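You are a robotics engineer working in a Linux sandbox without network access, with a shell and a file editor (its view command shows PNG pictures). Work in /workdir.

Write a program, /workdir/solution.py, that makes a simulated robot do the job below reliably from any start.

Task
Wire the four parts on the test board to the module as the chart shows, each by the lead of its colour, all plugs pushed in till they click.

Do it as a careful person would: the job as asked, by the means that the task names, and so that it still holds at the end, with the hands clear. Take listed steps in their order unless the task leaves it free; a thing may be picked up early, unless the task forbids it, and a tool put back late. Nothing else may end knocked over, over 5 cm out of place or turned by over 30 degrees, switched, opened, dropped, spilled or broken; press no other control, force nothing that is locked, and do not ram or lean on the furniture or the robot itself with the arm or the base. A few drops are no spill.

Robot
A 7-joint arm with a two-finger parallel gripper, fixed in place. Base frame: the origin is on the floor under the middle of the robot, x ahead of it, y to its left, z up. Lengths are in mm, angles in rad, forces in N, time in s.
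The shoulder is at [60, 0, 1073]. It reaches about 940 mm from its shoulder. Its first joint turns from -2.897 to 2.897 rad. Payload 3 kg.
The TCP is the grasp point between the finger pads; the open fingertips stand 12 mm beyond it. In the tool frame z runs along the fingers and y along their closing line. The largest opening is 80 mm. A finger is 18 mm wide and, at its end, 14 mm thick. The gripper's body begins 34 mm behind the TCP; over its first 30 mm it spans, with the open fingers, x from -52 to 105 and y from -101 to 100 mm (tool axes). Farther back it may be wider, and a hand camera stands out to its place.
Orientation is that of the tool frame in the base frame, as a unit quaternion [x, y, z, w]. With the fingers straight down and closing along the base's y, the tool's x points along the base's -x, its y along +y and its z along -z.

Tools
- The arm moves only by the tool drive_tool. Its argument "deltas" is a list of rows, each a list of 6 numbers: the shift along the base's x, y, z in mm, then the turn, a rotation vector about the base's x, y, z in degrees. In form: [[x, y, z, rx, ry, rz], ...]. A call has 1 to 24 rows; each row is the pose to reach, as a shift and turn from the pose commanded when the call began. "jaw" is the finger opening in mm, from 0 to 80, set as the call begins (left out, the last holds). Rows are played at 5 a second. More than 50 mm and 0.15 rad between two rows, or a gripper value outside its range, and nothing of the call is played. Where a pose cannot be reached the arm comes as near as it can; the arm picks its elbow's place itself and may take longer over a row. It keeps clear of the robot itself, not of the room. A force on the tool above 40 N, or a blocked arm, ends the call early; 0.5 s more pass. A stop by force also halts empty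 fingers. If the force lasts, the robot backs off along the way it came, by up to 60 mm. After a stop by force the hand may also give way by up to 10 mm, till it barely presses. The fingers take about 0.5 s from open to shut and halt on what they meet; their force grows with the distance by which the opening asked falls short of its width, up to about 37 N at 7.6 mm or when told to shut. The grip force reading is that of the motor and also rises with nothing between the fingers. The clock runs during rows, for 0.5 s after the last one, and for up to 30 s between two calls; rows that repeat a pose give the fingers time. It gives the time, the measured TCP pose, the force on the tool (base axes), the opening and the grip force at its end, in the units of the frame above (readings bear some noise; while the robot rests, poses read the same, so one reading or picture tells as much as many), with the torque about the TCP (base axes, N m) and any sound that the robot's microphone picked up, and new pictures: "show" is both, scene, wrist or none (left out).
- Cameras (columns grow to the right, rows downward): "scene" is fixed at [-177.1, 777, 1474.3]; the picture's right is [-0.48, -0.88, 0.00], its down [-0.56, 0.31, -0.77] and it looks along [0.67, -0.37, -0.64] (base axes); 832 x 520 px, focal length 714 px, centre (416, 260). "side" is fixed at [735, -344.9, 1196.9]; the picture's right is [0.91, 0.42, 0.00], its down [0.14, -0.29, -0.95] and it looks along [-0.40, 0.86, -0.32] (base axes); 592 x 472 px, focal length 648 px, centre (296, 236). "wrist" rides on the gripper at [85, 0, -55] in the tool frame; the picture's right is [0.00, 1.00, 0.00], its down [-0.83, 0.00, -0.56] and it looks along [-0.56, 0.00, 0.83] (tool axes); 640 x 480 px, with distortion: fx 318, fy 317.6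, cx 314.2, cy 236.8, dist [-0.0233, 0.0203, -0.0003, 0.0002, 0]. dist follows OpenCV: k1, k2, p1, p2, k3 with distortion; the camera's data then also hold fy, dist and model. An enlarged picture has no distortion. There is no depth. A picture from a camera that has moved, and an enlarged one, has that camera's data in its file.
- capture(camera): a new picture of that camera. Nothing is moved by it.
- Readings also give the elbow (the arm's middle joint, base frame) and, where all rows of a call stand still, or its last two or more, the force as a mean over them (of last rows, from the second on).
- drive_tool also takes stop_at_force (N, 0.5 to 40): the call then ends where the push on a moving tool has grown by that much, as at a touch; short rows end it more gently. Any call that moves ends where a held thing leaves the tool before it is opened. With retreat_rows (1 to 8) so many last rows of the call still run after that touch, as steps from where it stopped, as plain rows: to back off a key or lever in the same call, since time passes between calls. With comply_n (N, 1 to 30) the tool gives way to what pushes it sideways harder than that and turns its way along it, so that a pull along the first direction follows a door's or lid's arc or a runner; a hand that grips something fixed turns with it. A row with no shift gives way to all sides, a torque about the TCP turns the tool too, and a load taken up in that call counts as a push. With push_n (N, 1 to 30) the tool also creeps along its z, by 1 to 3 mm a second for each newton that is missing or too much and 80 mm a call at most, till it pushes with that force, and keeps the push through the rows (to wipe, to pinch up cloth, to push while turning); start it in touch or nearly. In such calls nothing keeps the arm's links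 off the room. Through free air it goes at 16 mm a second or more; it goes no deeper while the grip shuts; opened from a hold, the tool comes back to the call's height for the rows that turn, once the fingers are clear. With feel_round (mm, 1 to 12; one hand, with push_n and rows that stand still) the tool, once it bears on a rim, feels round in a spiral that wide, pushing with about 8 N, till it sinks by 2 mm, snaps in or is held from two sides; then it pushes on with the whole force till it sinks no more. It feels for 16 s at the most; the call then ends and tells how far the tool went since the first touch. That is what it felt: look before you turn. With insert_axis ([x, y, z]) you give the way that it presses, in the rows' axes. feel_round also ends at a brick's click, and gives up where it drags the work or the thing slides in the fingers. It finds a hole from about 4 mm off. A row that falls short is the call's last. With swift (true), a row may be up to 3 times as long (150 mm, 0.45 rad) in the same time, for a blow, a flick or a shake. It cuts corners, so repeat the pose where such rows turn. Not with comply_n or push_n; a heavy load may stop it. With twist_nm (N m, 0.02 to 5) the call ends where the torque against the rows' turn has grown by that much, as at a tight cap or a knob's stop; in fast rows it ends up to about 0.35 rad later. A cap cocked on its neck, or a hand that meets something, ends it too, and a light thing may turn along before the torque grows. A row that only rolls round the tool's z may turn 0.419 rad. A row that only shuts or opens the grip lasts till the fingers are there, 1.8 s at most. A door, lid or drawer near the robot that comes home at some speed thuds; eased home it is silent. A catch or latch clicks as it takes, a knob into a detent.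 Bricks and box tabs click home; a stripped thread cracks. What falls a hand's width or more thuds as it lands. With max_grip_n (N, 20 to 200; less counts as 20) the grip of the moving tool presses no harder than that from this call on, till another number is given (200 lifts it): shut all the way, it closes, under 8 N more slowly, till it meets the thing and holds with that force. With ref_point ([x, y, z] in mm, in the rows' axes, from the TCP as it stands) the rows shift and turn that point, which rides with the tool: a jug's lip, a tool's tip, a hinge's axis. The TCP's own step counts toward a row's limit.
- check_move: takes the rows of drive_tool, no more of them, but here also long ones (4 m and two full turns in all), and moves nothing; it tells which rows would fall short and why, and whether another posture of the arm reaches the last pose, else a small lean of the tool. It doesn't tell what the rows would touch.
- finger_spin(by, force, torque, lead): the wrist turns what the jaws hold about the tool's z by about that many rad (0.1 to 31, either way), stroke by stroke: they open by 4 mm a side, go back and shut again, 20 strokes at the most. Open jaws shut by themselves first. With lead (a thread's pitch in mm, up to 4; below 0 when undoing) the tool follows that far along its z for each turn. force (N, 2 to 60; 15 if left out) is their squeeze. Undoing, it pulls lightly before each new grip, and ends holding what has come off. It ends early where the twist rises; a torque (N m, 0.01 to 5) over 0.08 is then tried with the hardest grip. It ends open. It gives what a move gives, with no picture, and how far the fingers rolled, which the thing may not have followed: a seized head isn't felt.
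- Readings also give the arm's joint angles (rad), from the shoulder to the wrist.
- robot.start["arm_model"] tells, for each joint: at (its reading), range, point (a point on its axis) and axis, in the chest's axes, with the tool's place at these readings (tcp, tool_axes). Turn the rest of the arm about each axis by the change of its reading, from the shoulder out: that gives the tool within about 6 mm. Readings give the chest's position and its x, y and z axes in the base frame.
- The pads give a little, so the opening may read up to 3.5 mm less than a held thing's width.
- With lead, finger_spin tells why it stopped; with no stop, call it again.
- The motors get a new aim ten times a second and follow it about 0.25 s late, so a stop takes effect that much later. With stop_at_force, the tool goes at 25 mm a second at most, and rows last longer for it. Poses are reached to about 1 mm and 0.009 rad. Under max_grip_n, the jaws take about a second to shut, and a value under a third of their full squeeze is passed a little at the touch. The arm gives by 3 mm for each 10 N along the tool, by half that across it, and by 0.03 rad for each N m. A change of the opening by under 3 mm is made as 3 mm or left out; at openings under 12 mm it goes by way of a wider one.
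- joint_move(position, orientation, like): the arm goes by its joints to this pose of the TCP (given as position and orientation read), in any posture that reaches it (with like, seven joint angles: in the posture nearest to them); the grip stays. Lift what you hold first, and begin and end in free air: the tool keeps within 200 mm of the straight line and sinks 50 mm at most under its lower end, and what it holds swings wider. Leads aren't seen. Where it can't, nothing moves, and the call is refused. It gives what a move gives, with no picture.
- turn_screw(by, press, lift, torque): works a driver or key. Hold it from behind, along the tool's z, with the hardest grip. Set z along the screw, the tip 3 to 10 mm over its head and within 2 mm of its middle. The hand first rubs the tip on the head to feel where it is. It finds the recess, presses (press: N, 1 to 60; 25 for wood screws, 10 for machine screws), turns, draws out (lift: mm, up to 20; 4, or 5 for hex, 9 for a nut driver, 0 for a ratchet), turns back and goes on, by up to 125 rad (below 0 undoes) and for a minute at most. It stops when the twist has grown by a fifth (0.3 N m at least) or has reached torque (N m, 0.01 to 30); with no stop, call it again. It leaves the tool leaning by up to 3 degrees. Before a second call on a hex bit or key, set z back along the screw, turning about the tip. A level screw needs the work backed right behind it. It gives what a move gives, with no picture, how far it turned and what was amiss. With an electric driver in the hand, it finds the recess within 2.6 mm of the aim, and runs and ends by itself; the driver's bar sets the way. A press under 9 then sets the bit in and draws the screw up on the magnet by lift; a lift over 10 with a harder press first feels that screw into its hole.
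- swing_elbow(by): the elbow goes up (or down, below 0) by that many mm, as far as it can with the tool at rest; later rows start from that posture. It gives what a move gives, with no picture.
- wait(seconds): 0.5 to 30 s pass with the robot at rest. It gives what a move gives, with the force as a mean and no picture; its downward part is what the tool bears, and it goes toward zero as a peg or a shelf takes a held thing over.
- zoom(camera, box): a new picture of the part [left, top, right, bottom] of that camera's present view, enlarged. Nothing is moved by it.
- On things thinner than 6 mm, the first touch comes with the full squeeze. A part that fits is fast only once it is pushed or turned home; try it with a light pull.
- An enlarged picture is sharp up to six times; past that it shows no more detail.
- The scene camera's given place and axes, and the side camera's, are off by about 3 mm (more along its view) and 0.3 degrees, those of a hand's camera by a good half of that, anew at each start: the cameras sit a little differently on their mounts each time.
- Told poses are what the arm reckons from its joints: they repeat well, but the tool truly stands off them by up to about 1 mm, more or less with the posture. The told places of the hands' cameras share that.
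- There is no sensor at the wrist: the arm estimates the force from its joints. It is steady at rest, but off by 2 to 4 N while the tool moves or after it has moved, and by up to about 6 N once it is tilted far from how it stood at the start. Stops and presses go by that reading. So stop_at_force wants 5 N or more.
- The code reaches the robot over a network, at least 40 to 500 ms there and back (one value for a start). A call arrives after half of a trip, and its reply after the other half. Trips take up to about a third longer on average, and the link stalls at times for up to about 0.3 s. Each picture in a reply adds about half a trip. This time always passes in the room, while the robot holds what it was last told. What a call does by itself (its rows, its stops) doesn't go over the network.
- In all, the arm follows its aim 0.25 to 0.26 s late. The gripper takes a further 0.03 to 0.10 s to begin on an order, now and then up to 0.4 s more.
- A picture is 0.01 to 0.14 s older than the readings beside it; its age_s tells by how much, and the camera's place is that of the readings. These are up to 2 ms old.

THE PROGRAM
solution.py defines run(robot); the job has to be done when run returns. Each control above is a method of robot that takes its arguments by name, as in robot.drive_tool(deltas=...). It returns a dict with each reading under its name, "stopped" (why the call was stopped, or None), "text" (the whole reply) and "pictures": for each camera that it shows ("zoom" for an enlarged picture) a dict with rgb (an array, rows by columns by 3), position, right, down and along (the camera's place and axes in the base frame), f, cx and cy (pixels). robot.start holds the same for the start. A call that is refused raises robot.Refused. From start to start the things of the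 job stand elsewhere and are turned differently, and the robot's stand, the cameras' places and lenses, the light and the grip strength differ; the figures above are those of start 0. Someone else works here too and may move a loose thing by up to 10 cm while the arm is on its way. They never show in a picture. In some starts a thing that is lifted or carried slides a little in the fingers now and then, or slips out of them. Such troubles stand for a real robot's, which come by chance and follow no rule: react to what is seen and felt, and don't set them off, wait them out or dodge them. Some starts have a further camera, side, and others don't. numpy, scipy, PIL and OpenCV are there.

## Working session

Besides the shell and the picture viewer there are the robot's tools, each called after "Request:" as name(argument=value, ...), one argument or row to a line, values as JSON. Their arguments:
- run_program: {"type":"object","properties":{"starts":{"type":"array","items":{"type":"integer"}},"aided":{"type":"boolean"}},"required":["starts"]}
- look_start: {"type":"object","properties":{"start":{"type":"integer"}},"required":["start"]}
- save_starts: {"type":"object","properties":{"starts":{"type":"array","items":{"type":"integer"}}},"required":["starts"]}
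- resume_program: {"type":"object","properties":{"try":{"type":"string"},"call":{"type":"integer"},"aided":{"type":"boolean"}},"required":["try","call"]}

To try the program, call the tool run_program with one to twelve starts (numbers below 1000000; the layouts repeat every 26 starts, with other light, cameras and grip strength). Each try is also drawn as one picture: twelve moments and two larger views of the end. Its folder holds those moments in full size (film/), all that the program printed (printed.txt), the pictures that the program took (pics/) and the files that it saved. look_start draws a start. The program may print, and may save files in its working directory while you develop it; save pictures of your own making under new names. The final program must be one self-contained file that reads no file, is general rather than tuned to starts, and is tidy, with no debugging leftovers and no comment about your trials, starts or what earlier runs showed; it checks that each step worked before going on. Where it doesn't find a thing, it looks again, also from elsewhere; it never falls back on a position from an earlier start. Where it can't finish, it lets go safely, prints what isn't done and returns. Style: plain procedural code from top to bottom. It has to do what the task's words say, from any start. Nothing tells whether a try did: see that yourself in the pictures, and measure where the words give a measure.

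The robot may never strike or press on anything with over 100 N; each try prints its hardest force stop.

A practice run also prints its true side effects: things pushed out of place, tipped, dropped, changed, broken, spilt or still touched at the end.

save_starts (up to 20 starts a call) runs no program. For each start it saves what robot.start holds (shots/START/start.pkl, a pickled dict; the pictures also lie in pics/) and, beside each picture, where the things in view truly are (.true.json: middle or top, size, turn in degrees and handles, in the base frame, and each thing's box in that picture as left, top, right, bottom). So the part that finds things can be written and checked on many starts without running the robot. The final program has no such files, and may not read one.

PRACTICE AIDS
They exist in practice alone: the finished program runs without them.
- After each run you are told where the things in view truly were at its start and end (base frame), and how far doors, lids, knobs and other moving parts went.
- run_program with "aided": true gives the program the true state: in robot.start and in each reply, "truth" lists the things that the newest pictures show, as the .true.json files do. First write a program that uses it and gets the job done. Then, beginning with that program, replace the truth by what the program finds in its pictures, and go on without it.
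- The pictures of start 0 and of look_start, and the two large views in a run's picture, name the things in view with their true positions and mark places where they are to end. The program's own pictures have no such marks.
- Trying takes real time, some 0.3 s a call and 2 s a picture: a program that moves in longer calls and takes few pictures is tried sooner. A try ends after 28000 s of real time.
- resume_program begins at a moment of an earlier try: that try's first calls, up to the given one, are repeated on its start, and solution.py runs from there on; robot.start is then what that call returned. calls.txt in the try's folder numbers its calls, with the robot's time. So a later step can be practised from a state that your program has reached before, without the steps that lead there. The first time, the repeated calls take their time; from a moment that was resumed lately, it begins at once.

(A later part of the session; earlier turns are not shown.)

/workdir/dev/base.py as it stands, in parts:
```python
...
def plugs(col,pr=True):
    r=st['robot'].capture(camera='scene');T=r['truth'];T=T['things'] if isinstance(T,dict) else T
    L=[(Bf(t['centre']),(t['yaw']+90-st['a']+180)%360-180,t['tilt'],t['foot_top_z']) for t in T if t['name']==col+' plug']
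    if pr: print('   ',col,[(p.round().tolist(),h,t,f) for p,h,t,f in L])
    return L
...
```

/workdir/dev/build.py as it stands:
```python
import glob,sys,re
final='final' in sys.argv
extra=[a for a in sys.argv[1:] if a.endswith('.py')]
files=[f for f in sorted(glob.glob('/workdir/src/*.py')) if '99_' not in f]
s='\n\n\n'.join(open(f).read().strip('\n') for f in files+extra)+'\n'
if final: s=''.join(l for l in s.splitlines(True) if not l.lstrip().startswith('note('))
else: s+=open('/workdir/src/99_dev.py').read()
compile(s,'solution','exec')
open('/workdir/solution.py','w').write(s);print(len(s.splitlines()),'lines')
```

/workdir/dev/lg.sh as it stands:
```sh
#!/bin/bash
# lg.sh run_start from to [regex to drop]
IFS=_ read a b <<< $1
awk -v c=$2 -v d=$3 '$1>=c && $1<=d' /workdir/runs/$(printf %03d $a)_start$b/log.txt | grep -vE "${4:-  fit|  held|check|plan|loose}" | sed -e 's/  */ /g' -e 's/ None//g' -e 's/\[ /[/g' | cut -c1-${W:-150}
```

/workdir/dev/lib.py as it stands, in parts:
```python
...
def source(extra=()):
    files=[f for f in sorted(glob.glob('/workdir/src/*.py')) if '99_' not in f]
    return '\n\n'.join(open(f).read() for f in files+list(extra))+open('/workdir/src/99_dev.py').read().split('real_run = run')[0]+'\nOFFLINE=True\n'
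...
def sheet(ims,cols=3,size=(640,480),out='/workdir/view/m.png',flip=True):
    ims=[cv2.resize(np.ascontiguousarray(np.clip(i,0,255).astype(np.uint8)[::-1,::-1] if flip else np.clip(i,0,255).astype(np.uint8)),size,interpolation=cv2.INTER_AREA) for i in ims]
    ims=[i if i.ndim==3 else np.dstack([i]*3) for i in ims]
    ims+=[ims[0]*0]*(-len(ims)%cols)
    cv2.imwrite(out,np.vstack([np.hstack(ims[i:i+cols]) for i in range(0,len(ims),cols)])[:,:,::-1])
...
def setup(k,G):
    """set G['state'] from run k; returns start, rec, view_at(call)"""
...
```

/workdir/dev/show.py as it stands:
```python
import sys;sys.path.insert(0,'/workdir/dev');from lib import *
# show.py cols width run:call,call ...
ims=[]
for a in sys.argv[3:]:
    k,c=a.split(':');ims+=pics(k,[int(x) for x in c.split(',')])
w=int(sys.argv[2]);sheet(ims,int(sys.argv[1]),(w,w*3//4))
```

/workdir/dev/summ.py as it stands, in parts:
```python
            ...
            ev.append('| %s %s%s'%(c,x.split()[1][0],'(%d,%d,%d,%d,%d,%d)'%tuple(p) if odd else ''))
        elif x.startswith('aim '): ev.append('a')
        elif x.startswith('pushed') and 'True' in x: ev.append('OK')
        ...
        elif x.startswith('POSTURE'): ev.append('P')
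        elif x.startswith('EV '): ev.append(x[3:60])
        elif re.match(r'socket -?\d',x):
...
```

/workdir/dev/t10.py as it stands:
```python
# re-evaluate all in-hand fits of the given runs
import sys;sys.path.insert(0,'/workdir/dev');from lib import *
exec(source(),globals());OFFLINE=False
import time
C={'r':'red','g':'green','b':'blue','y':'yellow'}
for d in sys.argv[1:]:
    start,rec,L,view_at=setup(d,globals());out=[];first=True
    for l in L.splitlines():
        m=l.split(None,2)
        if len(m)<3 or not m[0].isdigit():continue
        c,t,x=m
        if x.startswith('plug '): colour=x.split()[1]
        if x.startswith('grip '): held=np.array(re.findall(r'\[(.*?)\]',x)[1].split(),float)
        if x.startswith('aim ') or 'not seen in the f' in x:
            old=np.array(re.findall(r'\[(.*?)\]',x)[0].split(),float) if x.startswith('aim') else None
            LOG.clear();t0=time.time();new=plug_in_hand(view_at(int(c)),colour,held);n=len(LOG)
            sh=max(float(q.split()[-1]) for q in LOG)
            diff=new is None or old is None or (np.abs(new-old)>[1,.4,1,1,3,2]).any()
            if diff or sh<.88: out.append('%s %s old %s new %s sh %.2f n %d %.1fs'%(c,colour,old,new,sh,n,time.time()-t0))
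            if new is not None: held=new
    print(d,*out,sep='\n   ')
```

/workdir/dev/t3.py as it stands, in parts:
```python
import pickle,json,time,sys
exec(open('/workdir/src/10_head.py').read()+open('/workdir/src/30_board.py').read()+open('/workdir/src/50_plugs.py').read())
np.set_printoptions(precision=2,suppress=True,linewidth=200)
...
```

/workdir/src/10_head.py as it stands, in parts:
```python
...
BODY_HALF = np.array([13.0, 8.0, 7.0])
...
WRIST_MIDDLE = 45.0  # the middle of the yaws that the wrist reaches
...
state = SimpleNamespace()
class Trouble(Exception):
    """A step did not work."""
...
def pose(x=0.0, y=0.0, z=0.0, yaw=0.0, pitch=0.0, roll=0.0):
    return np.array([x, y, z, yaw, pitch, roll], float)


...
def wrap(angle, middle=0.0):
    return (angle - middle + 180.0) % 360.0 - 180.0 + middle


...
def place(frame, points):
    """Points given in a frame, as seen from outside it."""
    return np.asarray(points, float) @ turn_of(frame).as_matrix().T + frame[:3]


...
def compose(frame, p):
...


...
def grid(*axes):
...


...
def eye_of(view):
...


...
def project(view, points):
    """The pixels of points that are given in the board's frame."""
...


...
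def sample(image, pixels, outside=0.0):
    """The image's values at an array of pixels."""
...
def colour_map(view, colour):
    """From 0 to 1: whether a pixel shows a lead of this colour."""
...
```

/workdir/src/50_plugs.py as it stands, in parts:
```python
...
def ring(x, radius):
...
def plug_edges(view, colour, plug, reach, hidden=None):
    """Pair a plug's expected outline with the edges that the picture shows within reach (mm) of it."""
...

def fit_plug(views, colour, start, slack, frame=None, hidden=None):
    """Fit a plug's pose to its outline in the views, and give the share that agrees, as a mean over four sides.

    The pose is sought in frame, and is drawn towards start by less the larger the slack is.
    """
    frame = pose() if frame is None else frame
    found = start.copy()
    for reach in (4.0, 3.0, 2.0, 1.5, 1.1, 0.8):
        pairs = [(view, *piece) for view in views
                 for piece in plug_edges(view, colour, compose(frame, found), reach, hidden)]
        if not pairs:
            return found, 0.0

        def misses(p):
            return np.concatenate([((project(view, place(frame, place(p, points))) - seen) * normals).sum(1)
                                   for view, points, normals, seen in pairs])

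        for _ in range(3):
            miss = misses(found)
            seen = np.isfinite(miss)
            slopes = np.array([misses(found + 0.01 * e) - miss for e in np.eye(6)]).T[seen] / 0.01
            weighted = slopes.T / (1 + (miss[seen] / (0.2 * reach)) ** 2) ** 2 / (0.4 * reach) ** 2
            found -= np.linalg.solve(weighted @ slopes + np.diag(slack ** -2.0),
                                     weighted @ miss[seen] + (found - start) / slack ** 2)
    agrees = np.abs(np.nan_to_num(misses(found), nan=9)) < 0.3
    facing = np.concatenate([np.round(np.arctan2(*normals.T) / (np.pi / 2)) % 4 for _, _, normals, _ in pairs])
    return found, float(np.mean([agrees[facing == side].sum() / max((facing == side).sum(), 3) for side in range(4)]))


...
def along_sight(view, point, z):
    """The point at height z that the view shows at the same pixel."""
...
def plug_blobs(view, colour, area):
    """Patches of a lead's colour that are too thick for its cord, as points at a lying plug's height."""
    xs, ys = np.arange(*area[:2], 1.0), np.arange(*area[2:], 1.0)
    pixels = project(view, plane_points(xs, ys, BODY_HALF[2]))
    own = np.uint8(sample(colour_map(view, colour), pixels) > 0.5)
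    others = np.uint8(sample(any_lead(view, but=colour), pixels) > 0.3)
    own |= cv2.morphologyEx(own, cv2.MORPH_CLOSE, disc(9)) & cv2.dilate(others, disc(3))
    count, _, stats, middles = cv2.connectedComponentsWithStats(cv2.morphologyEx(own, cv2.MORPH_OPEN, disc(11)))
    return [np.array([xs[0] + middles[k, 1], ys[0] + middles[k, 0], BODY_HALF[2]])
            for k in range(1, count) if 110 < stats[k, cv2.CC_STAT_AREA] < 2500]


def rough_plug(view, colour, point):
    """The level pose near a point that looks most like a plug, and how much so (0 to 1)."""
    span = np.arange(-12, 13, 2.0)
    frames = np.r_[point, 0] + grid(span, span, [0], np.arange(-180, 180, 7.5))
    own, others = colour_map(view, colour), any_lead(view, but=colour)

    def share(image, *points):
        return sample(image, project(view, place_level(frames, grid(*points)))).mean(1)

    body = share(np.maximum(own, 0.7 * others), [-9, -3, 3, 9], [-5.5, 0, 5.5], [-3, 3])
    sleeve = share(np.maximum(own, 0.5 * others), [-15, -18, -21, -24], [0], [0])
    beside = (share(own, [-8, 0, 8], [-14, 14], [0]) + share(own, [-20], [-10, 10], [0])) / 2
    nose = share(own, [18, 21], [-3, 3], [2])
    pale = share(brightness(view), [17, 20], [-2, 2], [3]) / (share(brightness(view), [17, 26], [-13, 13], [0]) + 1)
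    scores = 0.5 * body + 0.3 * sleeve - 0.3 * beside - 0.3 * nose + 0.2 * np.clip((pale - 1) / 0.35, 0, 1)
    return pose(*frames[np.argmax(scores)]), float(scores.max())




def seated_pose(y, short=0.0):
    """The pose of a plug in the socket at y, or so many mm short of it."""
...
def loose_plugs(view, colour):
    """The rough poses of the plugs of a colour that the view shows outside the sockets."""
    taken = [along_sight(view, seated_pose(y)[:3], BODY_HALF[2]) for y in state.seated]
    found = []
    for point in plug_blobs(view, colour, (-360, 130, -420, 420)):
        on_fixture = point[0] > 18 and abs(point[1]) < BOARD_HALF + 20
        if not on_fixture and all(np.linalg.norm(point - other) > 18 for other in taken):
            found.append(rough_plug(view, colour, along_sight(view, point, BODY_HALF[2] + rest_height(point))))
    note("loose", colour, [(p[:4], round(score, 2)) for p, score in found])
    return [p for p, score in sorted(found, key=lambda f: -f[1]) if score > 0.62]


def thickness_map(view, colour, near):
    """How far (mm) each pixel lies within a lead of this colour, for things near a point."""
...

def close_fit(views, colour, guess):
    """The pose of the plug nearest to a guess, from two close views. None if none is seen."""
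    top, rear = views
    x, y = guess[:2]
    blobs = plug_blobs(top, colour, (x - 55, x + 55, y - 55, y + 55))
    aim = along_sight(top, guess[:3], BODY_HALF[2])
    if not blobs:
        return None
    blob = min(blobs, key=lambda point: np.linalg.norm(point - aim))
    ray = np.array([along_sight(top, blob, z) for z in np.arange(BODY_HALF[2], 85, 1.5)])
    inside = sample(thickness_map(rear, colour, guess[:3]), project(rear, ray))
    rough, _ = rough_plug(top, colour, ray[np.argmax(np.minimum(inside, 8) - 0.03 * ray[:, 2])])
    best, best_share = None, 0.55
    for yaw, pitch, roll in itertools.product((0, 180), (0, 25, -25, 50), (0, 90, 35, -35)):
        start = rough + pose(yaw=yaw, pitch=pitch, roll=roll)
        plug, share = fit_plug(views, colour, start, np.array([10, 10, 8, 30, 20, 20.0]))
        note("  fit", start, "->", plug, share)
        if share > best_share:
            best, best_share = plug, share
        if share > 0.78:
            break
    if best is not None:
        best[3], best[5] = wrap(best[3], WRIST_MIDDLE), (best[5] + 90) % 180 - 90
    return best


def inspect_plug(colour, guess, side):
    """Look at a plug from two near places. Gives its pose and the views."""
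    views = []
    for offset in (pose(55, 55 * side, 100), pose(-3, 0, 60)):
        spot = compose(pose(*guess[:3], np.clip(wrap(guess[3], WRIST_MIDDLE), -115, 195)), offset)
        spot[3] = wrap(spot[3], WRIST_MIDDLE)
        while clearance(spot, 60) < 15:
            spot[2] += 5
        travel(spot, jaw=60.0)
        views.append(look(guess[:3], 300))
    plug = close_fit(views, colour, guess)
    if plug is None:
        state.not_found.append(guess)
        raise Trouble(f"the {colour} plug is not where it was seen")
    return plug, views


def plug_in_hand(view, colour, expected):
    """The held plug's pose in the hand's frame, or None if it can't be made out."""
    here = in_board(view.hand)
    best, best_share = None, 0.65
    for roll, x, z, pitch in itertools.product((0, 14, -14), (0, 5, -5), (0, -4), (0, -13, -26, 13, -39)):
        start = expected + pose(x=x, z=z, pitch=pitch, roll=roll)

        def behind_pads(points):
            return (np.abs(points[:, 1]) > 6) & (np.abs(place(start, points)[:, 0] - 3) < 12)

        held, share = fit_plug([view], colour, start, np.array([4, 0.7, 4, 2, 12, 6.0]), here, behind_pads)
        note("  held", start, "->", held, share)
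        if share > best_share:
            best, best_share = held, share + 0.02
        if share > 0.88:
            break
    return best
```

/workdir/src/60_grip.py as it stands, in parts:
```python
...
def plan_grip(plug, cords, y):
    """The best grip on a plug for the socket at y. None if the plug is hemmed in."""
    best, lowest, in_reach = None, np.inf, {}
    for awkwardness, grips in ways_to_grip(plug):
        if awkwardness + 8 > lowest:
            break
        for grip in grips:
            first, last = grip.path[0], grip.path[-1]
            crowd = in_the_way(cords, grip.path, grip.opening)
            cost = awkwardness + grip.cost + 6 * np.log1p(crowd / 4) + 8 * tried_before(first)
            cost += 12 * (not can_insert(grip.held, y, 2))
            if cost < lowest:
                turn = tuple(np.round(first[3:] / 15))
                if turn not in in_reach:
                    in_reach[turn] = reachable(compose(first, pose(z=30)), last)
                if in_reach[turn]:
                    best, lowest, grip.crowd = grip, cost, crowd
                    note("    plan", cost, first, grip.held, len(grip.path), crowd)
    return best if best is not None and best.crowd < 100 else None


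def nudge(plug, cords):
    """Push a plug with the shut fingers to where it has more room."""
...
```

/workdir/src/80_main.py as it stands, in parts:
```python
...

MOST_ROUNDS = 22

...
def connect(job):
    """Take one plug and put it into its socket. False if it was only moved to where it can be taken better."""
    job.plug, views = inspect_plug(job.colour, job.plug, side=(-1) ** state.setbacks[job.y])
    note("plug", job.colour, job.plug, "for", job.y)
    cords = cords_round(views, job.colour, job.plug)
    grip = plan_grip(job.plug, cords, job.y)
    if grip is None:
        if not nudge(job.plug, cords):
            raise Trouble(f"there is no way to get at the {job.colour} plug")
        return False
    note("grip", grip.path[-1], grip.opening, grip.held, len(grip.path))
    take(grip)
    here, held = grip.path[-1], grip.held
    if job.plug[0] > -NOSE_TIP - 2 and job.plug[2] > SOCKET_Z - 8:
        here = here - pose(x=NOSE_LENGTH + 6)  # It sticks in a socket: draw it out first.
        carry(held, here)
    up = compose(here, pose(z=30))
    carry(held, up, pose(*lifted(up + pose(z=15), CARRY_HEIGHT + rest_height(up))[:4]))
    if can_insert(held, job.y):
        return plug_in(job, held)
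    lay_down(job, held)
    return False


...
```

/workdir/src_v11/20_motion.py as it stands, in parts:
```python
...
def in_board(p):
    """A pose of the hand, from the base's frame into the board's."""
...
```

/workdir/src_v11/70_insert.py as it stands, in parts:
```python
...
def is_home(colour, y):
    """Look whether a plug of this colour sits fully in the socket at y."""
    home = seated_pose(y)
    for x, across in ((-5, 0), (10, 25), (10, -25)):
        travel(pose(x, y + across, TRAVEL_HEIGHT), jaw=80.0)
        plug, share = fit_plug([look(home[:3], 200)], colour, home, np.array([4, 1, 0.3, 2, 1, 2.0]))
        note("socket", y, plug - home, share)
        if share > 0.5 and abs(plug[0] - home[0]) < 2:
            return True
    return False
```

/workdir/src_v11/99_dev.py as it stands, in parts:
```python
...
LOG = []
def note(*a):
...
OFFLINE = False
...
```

```bash
cd /workdir && python3 - <<'EOF'
p='/workdir/src/50_plugs.py';s=open(p).read()
s=s.replace("def fit_plug(views, colour, start, slack, frame=None, hidden=None):","def fit_plug(views, colour, start, expected, slack, frame=None, hidden=None):")
s=s.replace("The pose is sought in frame, and is drawn towards start by less the larger the slack is.","The pose is sought in frame, from start on. It is drawn towards the expected one, less so the larger the slack.")
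s=s.replace("(found - start) / slack ** 2)","(found - expected) / slack ** 2)")
s=s.replace("held, share = fit_plug([view], colour, start, np.array([4, 0.7, 4, 2, 12, 6.0]), here, behind_pads)","held, share = fit_plug([view], colour, start, expected, np.array([4, 0.7, 4, 2, 20, 10.0]), here, behind_pads)")
old=s[s.index("    return [np.array([xs[0] + middles"):s.index("def rough_plug")]
s=s.replace(old,'''    points = []
    for size, (y, x) in zip(stats[1:, cv2.CC_STAT_AREA], middles[1:]):
        if 110 < size < 2500:
            # A large patch may be two plugs that touch.
            spread = grid([-8, 8], [-8, 8], [0]) if size > 800 else np.zeros((1, 3))
            points += list([xs[0] + x, ys[0] + y, BODY_HALF[2]] + spread)
    return points


''')
s=s.replace("    count, _, stats, middles = cv2.conn","    _, _, stats, middles = cv2.conn")
s=s.replace("float(scores.max())\n\n\n\n\ndef seated_pose","float(scores.max())\n\n\ndef seated_pose")
s=s.replace('''    return [p for p, score in sorted(found, key=lambda f: -f[1]) if score > 0.62]
''','''    plugs = []
    for plug, score in sorted(found, key=lambda f: -f[1]):
        if score > 0.62 and all(np.linalg.norm(plug[:2] - other[:2]) > 13 for other in plugs):
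            plugs.append(plug)
    return plugs
''')
a=s.index("def close_fit");b=s.index("def inspect_plug")
s=s[:a]+'''def fit_near(views, colour, point):
    """The pose of the plug that the first of two close views shows at a point. None if none fits."""
    top, rear = views
    ray = np.array([along_sight(top, point, z) for z in np.arange(BODY_HALF[2], 85, 1.5)])
    inside = sample(thickness_map(rear, colour, point), project(rear, ray))
    rough, _ = rough_plug(top, colour, ray[np.argmax(np.minimum(inside, 8) - 0.03 * ray[:, 2])])
    best, best_share = None, 0.55
    for yaw, pitch, roll in itertools.product((0, 180), (0, 25, -25, 50), (0, 90, 35, -35)):
        start = rough + pose(yaw=yaw, pitch=pitch, roll=roll)
        plug, share = fit_plug(views, colour, start, start, np.array([10, 10, 8, 30, 20, 20.0]))
        note("  fit", start, "->", plug, share)
        if share > best_share:
            best, best_share = pose(*plug[:3], wrap(plug[3], WRIST_MIDDLE), plug[4], (plug[5] + 90) % 180 - 90), share
        if share > 0.8:
            break
    return best


def close_fit(views, colour, guess):
    """The pose of the plug nearest to a guess, from two close views. None if none is seen."""
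    x, y = guess[:2]
    aim = along_sight(views[0], guess[:3], BODY_HALF[2])
    blobs = plug_blobs(views[0], colour, (x - 55, x + 55, y - 55, y + 55))
    for point in sorted(blobs, key=lambda point: np.linalg.norm(point - aim))[:4]:
        plug = fit_near(views, colour, point)
        if plug is not None:
            return plug
    return None


'''+s[b:]
open(p,'w').write(s)
p='/workdir/src/70_insert.py';s=open(p).read()
s=s.replace("colour, home, np.array([4, 1, 0.3","colour, home, home, np.array([4, 1, 0.3")
open(p,'w').write(s)
p='/workdir/src/60_grip.py';s=open(p).read()
s=s.replace("    return best if best is not None and best.crowd < 100 else None\n","    return best\n")
s=s.replace("None if the plug is hemmed in.","None if there is none.")
open(p,'w').write(s)
p='/workdir/src/80_main.py';s=open(p).read()
s=s.replace('''    if grip is None:
        if not nudge(job.plug, cords):
            raise Trouble(f"there is no way to get at the {job.colour} plug")
        return False
''','''    hemmed_in = grip is None or grip.crowd > 100 and state.setbacks[job.y] % 3 < 2
    if hemmed_in and nudge(job.plug, cords):
        return False
    if grip is None:
        raise Trouble(f"there is no way to get at the {job.colour} plug")
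''')
open(p,'w').write(s)
EOF
cat > dev/t12.py <<'EOF'
# re-evaluate all close fits, overviews and socket checks of the given runs
import sys;sys.path.insert(0,'/workdir/dev');from lib import *
exec(source(),globals());OFFLINE=False
import time
COL={63:'yellow',-155:'yellow',21:'red',255:'red',-21:'green',-255:'green',-63:'blue',155:'blue'}
for d in sys.argv[1:]:
    start,rec,L,view_at=setup(d,globals());out=[];shs=[];lines=[l.split(None,2) for l in L.splitlines()]
    for m in lines:
        if len(m)<3 or not m[0].isdigit():continue
        c,t,x=m;c=int(c)
        if x.startswith('plug ') or 'not where' in x:
            colour=x.split()[1] if x.startswith('plug') else x.split()[2]
            old=np.array(re.findall(r'\[(.*?)\]',x)[0].split(),float) if x.startswith('plug') else None
            views=[view_at(c-2),view_at(c)];guess=compose(in_board(views[1].hand),pose(3,0,-60))
            LOG.clear();t0=time.time();new=close_fit(views,colour,guess);n=len(LOG)
            sh=max([float(q.split()[-1]) for q in LOG]+[0])
            diff=new is None or old is None or (np.abs((new-old+90)%180-90)>[1,1,1.5,2,4,4]).any()
            if diff or sh<.75: out.append('%s %s old %s new %s sh %.2f n %d %.1fs'%(c,colour,old,new,sh,n,time.time()-t0))
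        if re.match(r'socket -?\d',x):
            y=float(x.split()[1]);home=seated_pose(y);p,sh=fit_plug([view_at(c)],COL[int(y)],home,home,np.array([4,1,.3,2,1,2.]));shs.append('%.2f/%.1f'%(sh,p[0]-home[0]))
    print(d,' '.join(shs),*out,sep='\n   ')
EOF
(python3 dev/t10.py 11_5 11_9 11_10 11_11 11_13 11_14 10_21 > /tmp/a.txt &  python3 dev/t12.py 11_1 11_2 11_4 11_5 11_6 > /tmp/b.txt & python3 dev/t12.py 11_8 11_9 11_10 11_11 11_12 11_13 11_14 > /tmp/c.txt; wait); cat /tmp/a.txt /tmp/b.txt /tmp/c.txt
```

```text
11_5
   47 green old [  6.   -0.  -13.8  -0.2  10.9   0.2] new [  1.7  -0.  -11.9   0.1   6.5   0.3] sh 0.90 n 6 0.5s
   68 red old [  2.4  -0.  -13.2   0.4   0.9  -6.8] new [  2.7  -0.5 -13.3  -0.2   0.7  -7.3] sh 0.92 n 4 0.4s
   149 yellow old [  2.9   0.  -10.1  -0.1  10.3   0.2] new [  2.1  -0.1 -11.6  -0.7  -2.   -0.2] sh 1.00 n 2 0.2s
   159 yellow old [  2.7  -0.  -10.3  -0.   10.2   0.2] new [  2.1  -0.  -11.9  -0.2  -0.8   0.2] sh 0.97 n 1 0.1s
   168 yellow old [  2.3   0.  -10.8  -0.    9.4   0.2] new [  1.9  -0.  -12.   -0.2   0.8   0.2] sh 1.00 n 1 0.1s
11_9
   27 green old [  2.9   0.  -13.3  -0.5   0.7   7.9] new [  3.1   0.5 -13.5   0.3   0.4   8.7] sh 0.92 n 21 1.3s
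   107 red old [  5.3   0.1 -11.3   0.1  18.4   0.1] new [  7.4  -0.  -12.9   0.   16.9   0.1] sh 0.90 n 24 0.9s
11_10
   67 green old [  4.    0.3 -18.6  -0.7  -3.4   3.4] new [  3.4   0.1 -16.3  -0.1   9.    4.2] sh 1.00 n 1 0.0s
   79 green old [  2.6   0.1 -19.   -0.6  13.8   0.4] new [  1.3  -0.3 -17.8   0.6  15.    1.1] sh 0.92 n 4 0.2s
11_11
   39 red old [  2.4   0.  -12.5   0.6   0.6  -9.8] new [  2.5  -0.6 -12.6   0.4   0.4 -10.2] sh 0.92 n 4 0.3s
   83 green old None new None sh 0.42 n 90 5.2s
11_13
   28 red old None new [  2.2  -0.9 -13.9  -0.2  -1.5 -13.7] sh 0.96 n 4 0.3s
11_14
   150 blue old [  3.2  -0.1 -10.7   0.1  11.4   0.2] new [  2.8   0.  -13.1   0.4  -5.    0.4] sh 1.00 n 7 0.5s
   159 blue old [  3.3  -0.1 -11.1   0.2  12.4  -0.2] new [  2.7  -0.1 -13.3   0.3  -3.6  -0.2] sh 0.95 n 1 0.1s
   169 blue old [  2.9  -0.1 -11.2  -0.   12.3  -0.7] new [  2.1  -0.1 -13.1   0.3  -2.2  -0.7] sh 1.00 n 1 0.1s
   179 blue old [  2.3  -0.1 -11.2   0.   12.   -1. ] new [  1.8  -0.1 -13.1   0.3  -1.   -0.9] sh 1.00 n 1 0.1s
   188 blue old [  1.7  -0.1 -11.7  -0.   10.6  -0.8] new [  1.5  -0.1 -13.2  -0.1   0.9  -1. ] sh 0.97 n 1 0.1s
   197 blue old [  1.6  -0.1 -12.1  -0.    9.3  -0.6] new [  1.4  -0.1 -13.3  -0.1   2.   -0.8] sh 1.00 n 1 0.1s
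10_21
   127 yellow old [ 3.4 -0.1 -6.2  0.1 16.9  0.4] new [ 2.5 -0.1 -8.3  0.2  2.9  0.4] sh 0.87 n 90 3.4s
11_1
   0.85/0.7 0.85/0.5 0.70/0.3 0.85/0.4 0.70/0.1 0.70/0.2 0.85/0.2 0.85/0.2
   83 green old [-180.4 -108.8    8.2  111.4   -0.9   17.6] new [-180.4 -108.7    8.2  111.3   -0.9   17.6] sh 0.74 n 32 4.2s
11_2
   0.85/0.2 0.77/0.4 0.69/-0.0 0.83/0.5 0.64/0.4 0.71/0.2 0.00/0.0 0.00/0.0 0.00/0.0 0.84/0.5 0.84/0.3 0.76/0.5 0.70/0.1 0.85/0.4 0.68/0.1 0.72/0.3 0.85/0.4 0.85/0.6
   230 red old [-100.3  100.6    9.2  -67.5    3.7   87.1] new [-100.2  100.7    9.2  -67.5    3.7   87.1] sh 0.74 n 32 3.0s
11_4
   0.85/0.4 0.84/-0.1 0.73/0.3 0.85/0.2 0.72/0.1 0.72/0.1 0.85/0.6 0.85/0.4
11_5
   
   369 red old None new None sh 0.40 n 32 2.3s
   408 red old [-151.    86.6   13.3  -79.     8.2  -69.8] new [-151.1   86.5   13.3  -79.1    7.5  -69.7] sh 0.60 n 32 2.4s
11_6
   0.85/0.5 0.85/0.6 0.72/0.4 0.85/0.5 0.73/0.3 0.80/0.7 0.85/0.6 0.85/0.5
11_8
   
   254 yellow old None new [-196.   128.4    6.9  199.7    0.4    0.8] sh 0.74 n 32 3.4s
   292 green old None new None sh 0.27 n 32 4.6s
   299 yellow old None new None sh 0.28 n 32 3.2s
11_9
   0.85/0.2 0.78/0.3 0.70/0.3 0.85/0.4 0.69/0.6 0.71/0.2 0.85/0.5 0.85/0.4
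11_10
   0.85/0.4 0.81/0.7 0.74/0.6 0.79/0.1 0.70/-0.0 0.74/0.4 0.85/0.0 0.85/0.1
   60 green old [-91.7   7.    7.4  90.9   0.5  -0.6] new [-91.7   6.9   7.4  90.9   1.1  -0.7] sh 0.70 n 32 2.4s
   94 green old [-164.8   -1.5    7.6  106.2    0.1    1.6] new [-164.8   -1.6    7.4  106.     1.9    1.3] sh 0.72 n 32 2.4s
11_11
   0.85/0.9 0.80/0.7 0.78/0.4 0.85/0.4 0.72/0.4 0.70/0.4 0.85/0.1 0.85/-0.0
11_12
   0.85/0.6 0.75/0.9 0.72/0.5 0.85/0.5 0.66/0.6 0.65/0.5 0.85/0.7 0.85/0.5
11_13
   0.85/-0.0 0.79/0.5 0.72/0.3 0.82/0.3 0.72/0.1 0.75/0.2 0.85/0.0 0.85/0.3
11_14
   0.85/-0.3 0.84/0.3 0.70/0.1 0.82/-0.1 0.72/-0.2 0.72/-0.1 0.85/-0.2 0.85/0.0
```

```bash
cd /workdir && sed -i 's/np.array(\[4, 0.7, 4, 2, 20, 10.0\])/np.array([3, 0.7, 4, 2, 20, 10.0])/' src/50_plugs.py && python3 dev/show.py 3 520 11_5:365,367,369 11_8:288,290,292,295,297,299; dev/lg.sh 11_5 365 369 "fit|check|plan|held" | cut -c1-200;  dev/lg.sh 11_8 288 299 "fit|check|plan|held" | cut -c1-200
```

```text
365 645.6 loose red [(array([-151. , 84.7, 7. , -82.5]), 1.0)]
366 649.5 play 13 {'jaw': 60.0} -> [-199.3 23.3 107. -82.5 0.2 0.2] F [2.8 0.8 0.8] gap 60.10 
368 651.7 play 5 {'jaw': 60.0} -> [-151.7 88.2 67.4 -82.5 0.3 0. ] F [0.4 0.7 -0.4] gap 60.10 
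369 651.7 TROUBLE the red plug is not where it was seen
288 533.6 loose yellow [(array([-197.5, 131.9, 7. , -157.5]), 0.96)]
288 533.6 loose green [(array([-91. , -100.4, 7. , 67.5]), 0.94)]
289 537.5 play 11 {'jaw': 60.0} -> [-120.9 -28.9 107.3 67.4 -0.1 -0.3] F [2.2 1.9 1. ] gap 59.60 
291 539.6 play 4 {'jaw': 60.0} -> [-92.4 -103.2 66.9 67.4 -0. 0.2] F [2.9 1.8 2. ] gap 59.60 
292 539.6 TROUBLE the green plug is not where it was seen
293 544.0 play 3 {} -> [-92.4 -103. 105.2 67.4 -0. 0.2] F [2.5 0.4 1.1] gap 59.60 
294 547.1 play 11 {'jaw': 80.0} -> [-119.6 0.6 299.8 0. 20.1 0.1] F [1. 2.1 1. ] gap 79.60 
295 547.1 loose yellow [(array([-196.6, 132.7, 7. , -157.5]), 0.95), (array([-172.4, 145.1, 7. , 52.5]), 0.74)]
295 547.1 loose green [(array([-91.1, -100.6, 7. , 67.5]), 0.96)]
296 550.6 play 9 {'jaw': 60.0} -> [-182.9 222.5 106.7 52.3 -0.1 -0.1] F [0.7 -0.4 1.5] gap 59.60 
298 553.0 play 5 {'jaw': 60.0} -> [-174.1 142.5 66.9 52.2 -0.2 -0. ] F [2.1 0.9 0.5] gap 59.60 
299 553.0 TROUBLE the yellow plug is not where it was seen
```

View /workdir/view/m.png

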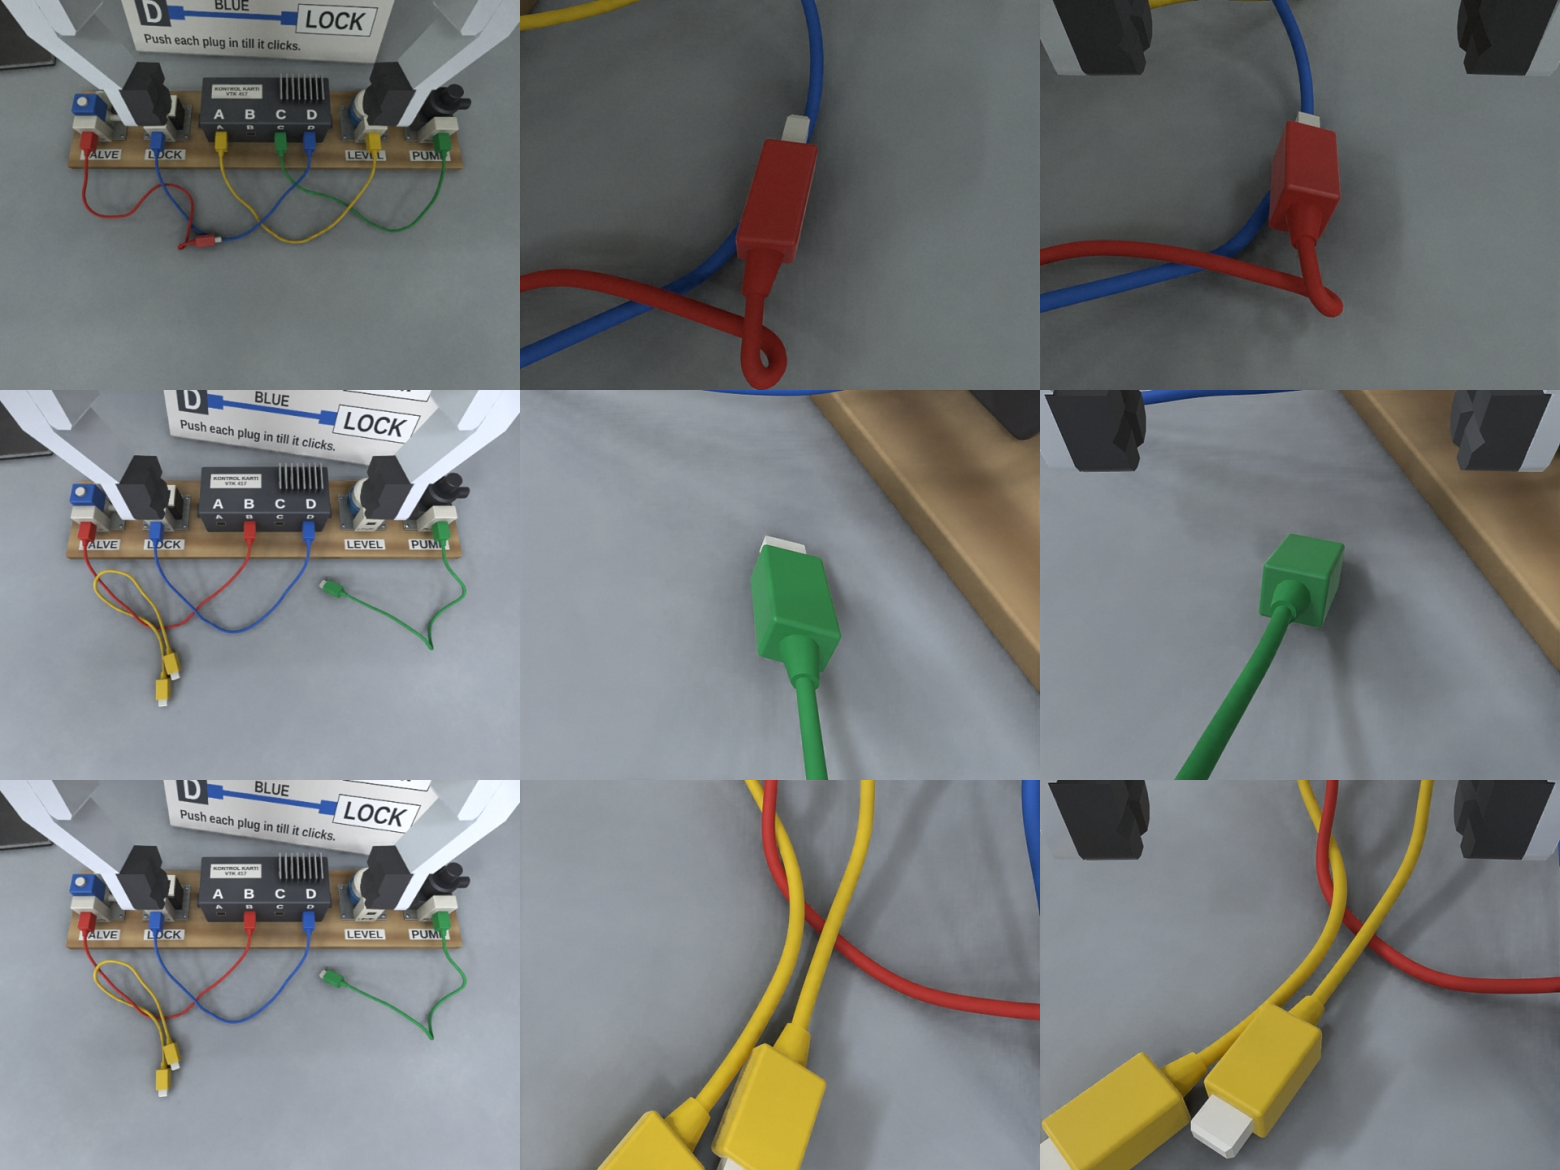

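```bash
cd /workdir && python3 - <<'EOF'
p='/workdir/src/50_plugs.py';s=open(p).read()
s=s.replace('''def fit_near(views, colour, point):''','''def within_colour(views, colour, start):
    """The pose near start in which a plug's body and sleeve lie within its colour in all views."""
    points = np.vstack([grid([-1, 1], [-1, 1], [-1, 1]) * (BODY_HALF - 0.6), ring(-22, 2.5)[::2]])
    outside = [cv2.distanceTransform(np.uint8(colour_map(v, colour) < 0.5), cv2.DIST_L2, 3)
               * np.float32(np.linalg.norm(start[:3] - eye_of(v)) / v.focal[0]) for v in views]

    def misses(p):
        return np.r_[(*(sample(image, project(v, place(p, points))) for v, image in zip(views, outside)),
                      (p - start) / [30, 30, 30, 90, 90, 90])]

    def slopes(p):
        return np.transpose([misses(p + e) - misses(p - e) for e in np.diag([0.5, 0.5, 0.5, 2, 2, 2])]) / [1, 1, 1, 4, 4, 4]

    return least_squares(misses, start, slopes, loss="soft_l1", max_nfev=15).x


def fit_near(views, colour, point):''')
s=s.replace('''    for yaw, pitch, roll in itertools.product((0, 180), (0, 25, -25, 50), (0, 90, 35, -35)):
        start = rough + pose(yaw=yaw, pitch=pitch, roll=roll)
''','''    for yaw, pitch, roll in itertools.product((0, 180), (0, 35, -35), (0, 90, 45, -45)):
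        start = within_colour(views, colour, rough + pose(yaw=yaw, pitch=pitch, roll=roll))
''')
open(p,'w').write(s)
EOF
sed -i 's/print(d,. ..join(shs),\*out/print(d,*out/' dev/t12.py
(python3 dev/t12.py 11_1 11_2 11_4 11_5 11_6 > /tmp/b.txt & python3 dev/t12.py 11_8 11_9 11_10 > /tmp/c.txt & python3 dev/t12.py 11_11 11_12 11_13 11_14 10_21 > /tmp/a.txt; wait); cat /tmp/b.txt /tmp/c.txt /tmp/a.txt
```

```text
11_1
   83 green old [-180.4 -108.8    8.2  111.4   -0.9   17.6] new [-180.4 -108.7    8.2  111.3   -0.9   17.7] sh 0.74 n 24 4.7s
   105 yellow old [-204.3   99.2    6.9  215.4    1.2   -0.8] new [-204.4   99.4    6.3  215.1    0.    -0.2] sh 0.60 n 24 3.4s
11_2
11_4
11_5
   369 red old None new [-151.5   85.    13.9  -82.1    9.5  -72.2] sh 0.81 n 2 0.3s
   408 red old [-151.    86.6   13.3  -79.     8.2  -69.8] new [-151.3   87.6   13.4  100.8   -6.9   69.7] sh 0.60 n 24 2.3s
11_6
11_8
   254 yellow old None new [-196.   128.5    6.9  199.7    0.4    0.8] sh 0.74 n 24 4.5s
   292 green old None new [ -90.9 -101.4   12.6   53.2   30.2    0.3] sh 0.90 n 13 1.5s
   299 yellow old None new None sh 0.43 n 24 3.9s
11_9
11_10
   60 green old [-91.7   7.    7.4  90.9   0.5  -0.6] new [-91.7   6.9   7.4  90.9   0.8  -0.6] sh 0.66 n 24 2.6s
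   94 green old [-164.8   -1.5    7.6  106.2    0.1    1.6] new [-164.8   -1.7    7.6  106.2    0.1    1.6] sh 0.66 n 24 2.4s
11_11
11_12
11_13
   100 red old [-161.4  129.1   10.4  -69.2    0.1   24. ] new [-161.5  128.9   10.1  -69.5    0.9   19.5] sh 0.81 n 5 1.3s
11_14
10_21
```

```bash
cd /workdir && cat > dev/t13.py <<'EOF'
import sys;sys.path.insert(0,'/workdir/dev');from lib import *
exec(source(),globals());OFFLINE=False
ims=[]
for a in sys.argv[1:]:
    k,c=a.split(':');c=int(c);start,rec,L,view_at=setup(k,globals())
    x=re.search(r'^ *%d +\S+ plug (\w+) \[(.*?)\]'%c,L,re.M);colour=x.group(1);p=np.array(x.group(2).split(),float)
    for v in (view_at(c-2),view_at(c)):
        im=np.clip(v.image*1.5,0,255).astype(np.uint8).copy()
        m=project(v,p[:3]);x0,y0=(m-[130,130]).astype(int).clip(0);im=cv2.resize(im[y0:y0+260,x0:x0+260],None,fx=2,fy=2,interpolation=cv2.INTER_CUBIC)
        for pts,n,seen in plug_edges(v,colour,p,0.8):
            px=project(v,place(p,pts));ms=((px-seen)*n).sum(1)
            for q,e in zip(px,ms): cv2.circle(im,tuple(np.int32((q-[x0,y0]+.25)*2)),2,(0,255,0) if abs(e)<.3 else (255,0,255) if np.isnan(e) else (255,128,0),-1)
        ims.append(im)
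sheet(ims,4,(440,440))
EOF
python3 dev/t13.py 11_1:105 11_10:60 11_10:94 11_5:408
```

```text
(no output)
```

View /workdir/view/m.png

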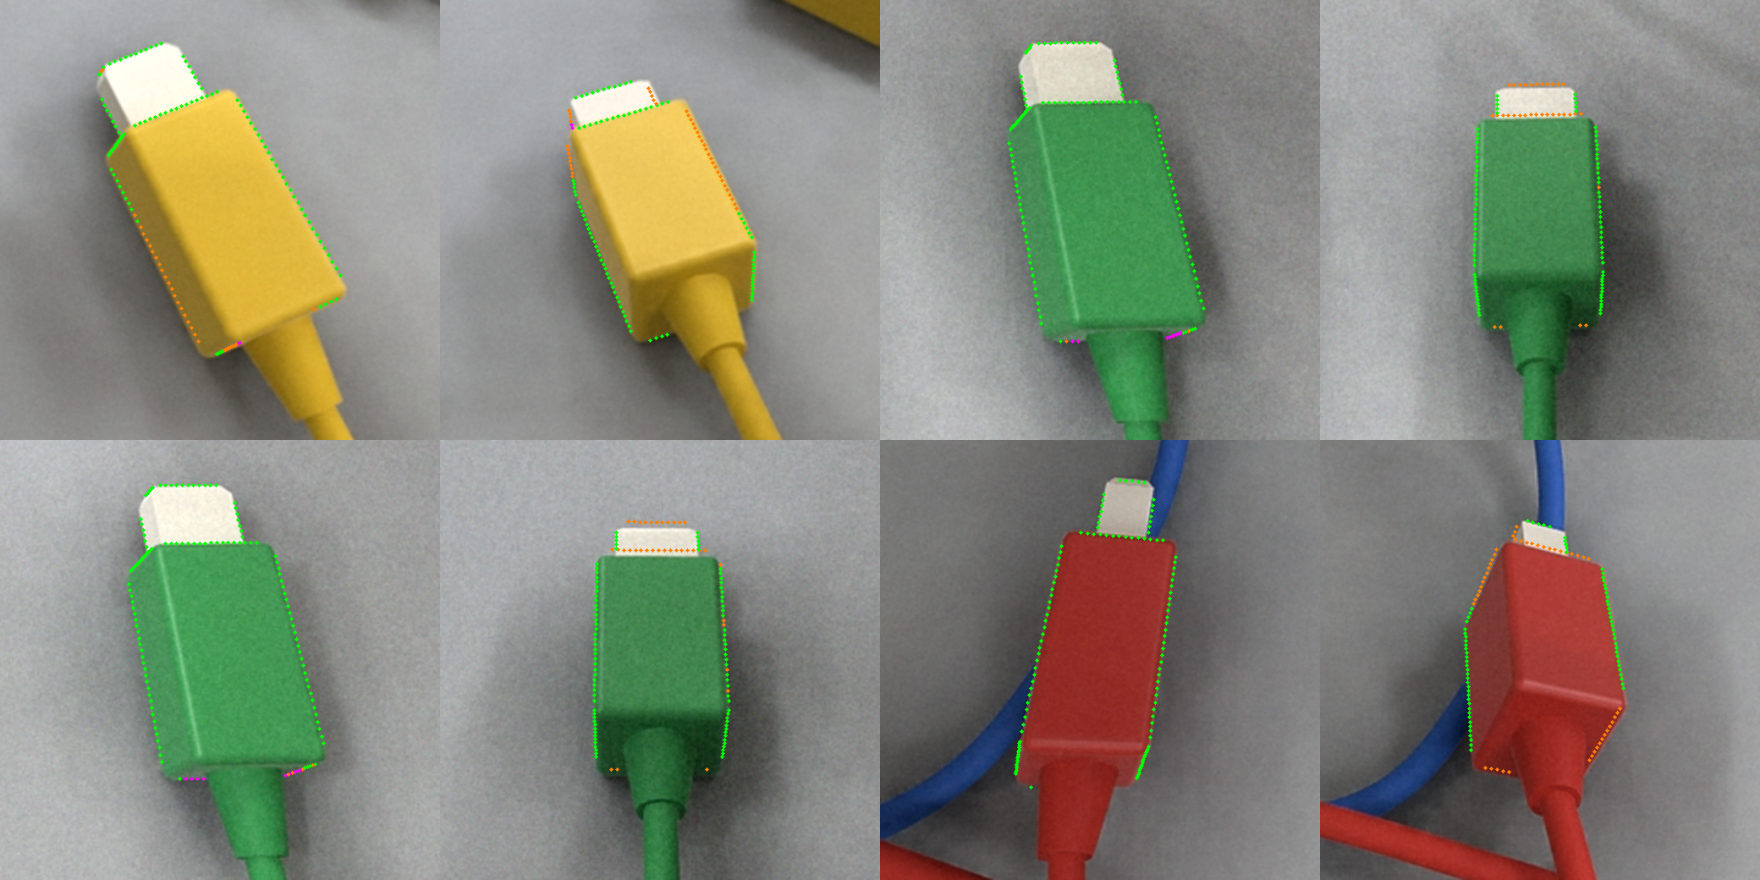

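```bash
cd /workdir && python3 - <<'EOF'
p='/workdir/src/50_plugs.py';s=open(p).read()
s=s.replace("nan=9)) < 0.3\n","nan=9)) < 0.3 * len(views)\n")
s=s.replace("    best, best_share = None, 0.55\n    for yaw","    best, best_share = None, 0.58\n    for yaw")
s=s.replace('''        if share > best_share:
            best, best_share = pose(*plug[:3]''','''        if share > best_share + 0.1 * (yaw != 0):
            best, best_share = pose(*plug[:3]''')
s=s.replace("        if share > 0.8:\n            break\n    return best\n\n\ndef close_fit","        if share > 0.85:\n            break\n    return best\n\n\ndef close_fit")
open(p,'w').write(s)
p='/workdir/src/80_main.py';s=open(p).read()
s=s.replace("MOST_ROUNDS = 22","MOST_ROUNDS = 24")
open(p,'w').write(s)
EOF
sed -i 's/sh<.75/sh<.85/' dev/t12.py
(python3 dev/t12.py 11_1 11_2 11_4 11_5 11_6 > /tmp/b.txt & python3 dev/t12.py 11_8 11_9 11_10 > /tmp/c.txt & python3 dev/t12.py 11_11 11_12 11_13 11_14 10_21 > /tmp/a.txt; wait); cat /tmp/b.txt /tmp/c.txt /tmp/a.txt | grep old
python3 - <<'EOF'
p='/workdir/dev/summ.py';s=open(p).read()
s=s.replace("        elif x.startswith('aim ')","        elif x.startswith('grip ') and int(x.split()[-1])>1: ev.append('ROLL')\n        elif x.startswith('aim ')")
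s=s.replace("ev.append(x[3:60])","ev.append(x[3:60] if 'nudge' not in x else 'NUDGE')")
open(p,'w').write(s)
EOF
python3 dev/build.py; cp -r src src_v12
```

```text
   271 red old [-183.6   95.8    9.1  -86.1   -2.9  -84.6] new [-183.6   95.7    9.1  -86.1   -2.9  -84.6] sh 0.76 n 24 3.6s
   369 red old None new [-151.5   84.9   13.9  -82.1    9.5  -72.2] sh 0.86 n 8 1.0s
   408 red old [-151.    86.6   13.3  -79.     8.2  -69.8] new [-151.1   86.5   13.3  -79.1    7.6  -69.7] sh 0.83 n 24 2.7s
   254 yellow old None new [-196.   128.5    6.9  199.7    0.4    0.8] sh 0.74 n 24 4.0s
   292 green old None new [ -90.9 -101.4   12.6   53.2   30.2    0.3] sh 0.90 n 13 1.8s
   299 yellow old None new None sh 0.49 n 24 3.1s
   136 red old [-95.  101.8   7.2 -60.7  -0.3  -0.3] new [-95.  101.8   7.2 -60.7  -0.3  -0.3] sh 0.82 n 24 4.6s
   94 green old [-164.8   -1.5    7.6  106.2    0.1    1.6] new [-164.6   -0.6    5.   105.8   -4.1   -5.4] sh 0.75 n 24 2.5s
   114 yellow old [-173.1  136.5    8.   -67.8    0.1    0.5] new [-173.3  136.4    8.   -67.8    0.1    0.5] sh 0.83 n 24 2.4s
   72 green old [-94.4 -60.6   6.9 121.4   0.5  -0.6] new [-94.3 -60.7   6.8 121.4   0.5  -0.6] sh 0.84 n 24 4.7s
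1315 lines
```

```bash
cd /workdir && python3 - <<'EOF'
p='/workdir/src/50_plugs.py';s=open(p).read()
s=s.replace('''            best, best_share = pose(*plug[:3], wrap(plug[3], WRIST_MIDDLE), plug[4], (plug[5] + 90) % 180 - 90), share
''','''            best = pose(*plug[:3], wrap(plug[3], WRIST_MIDDLE), plug[4], (plug[5] + 90) % 180 - 90)
            best_share = share + 0.06
''')
open(p,'w').write(s)
EOF
python3 dev/t12.py 11_10; python3 dev/build.py
```

```text
11_10
   94 green old [-164.8   -1.5    7.6  106.2    0.1    1.6] new [-164.8   -1.7    7.6  106.2    0.1    1.6] sh 0.75 n 24 2.5s
   114 yellow old [-173.1  136.5    8.   -67.8    0.1    0.5] new [-173.3  136.4    8.   -67.8    0.1    0.5] sh 0.83 n 24 2.5s
1316 lines
```

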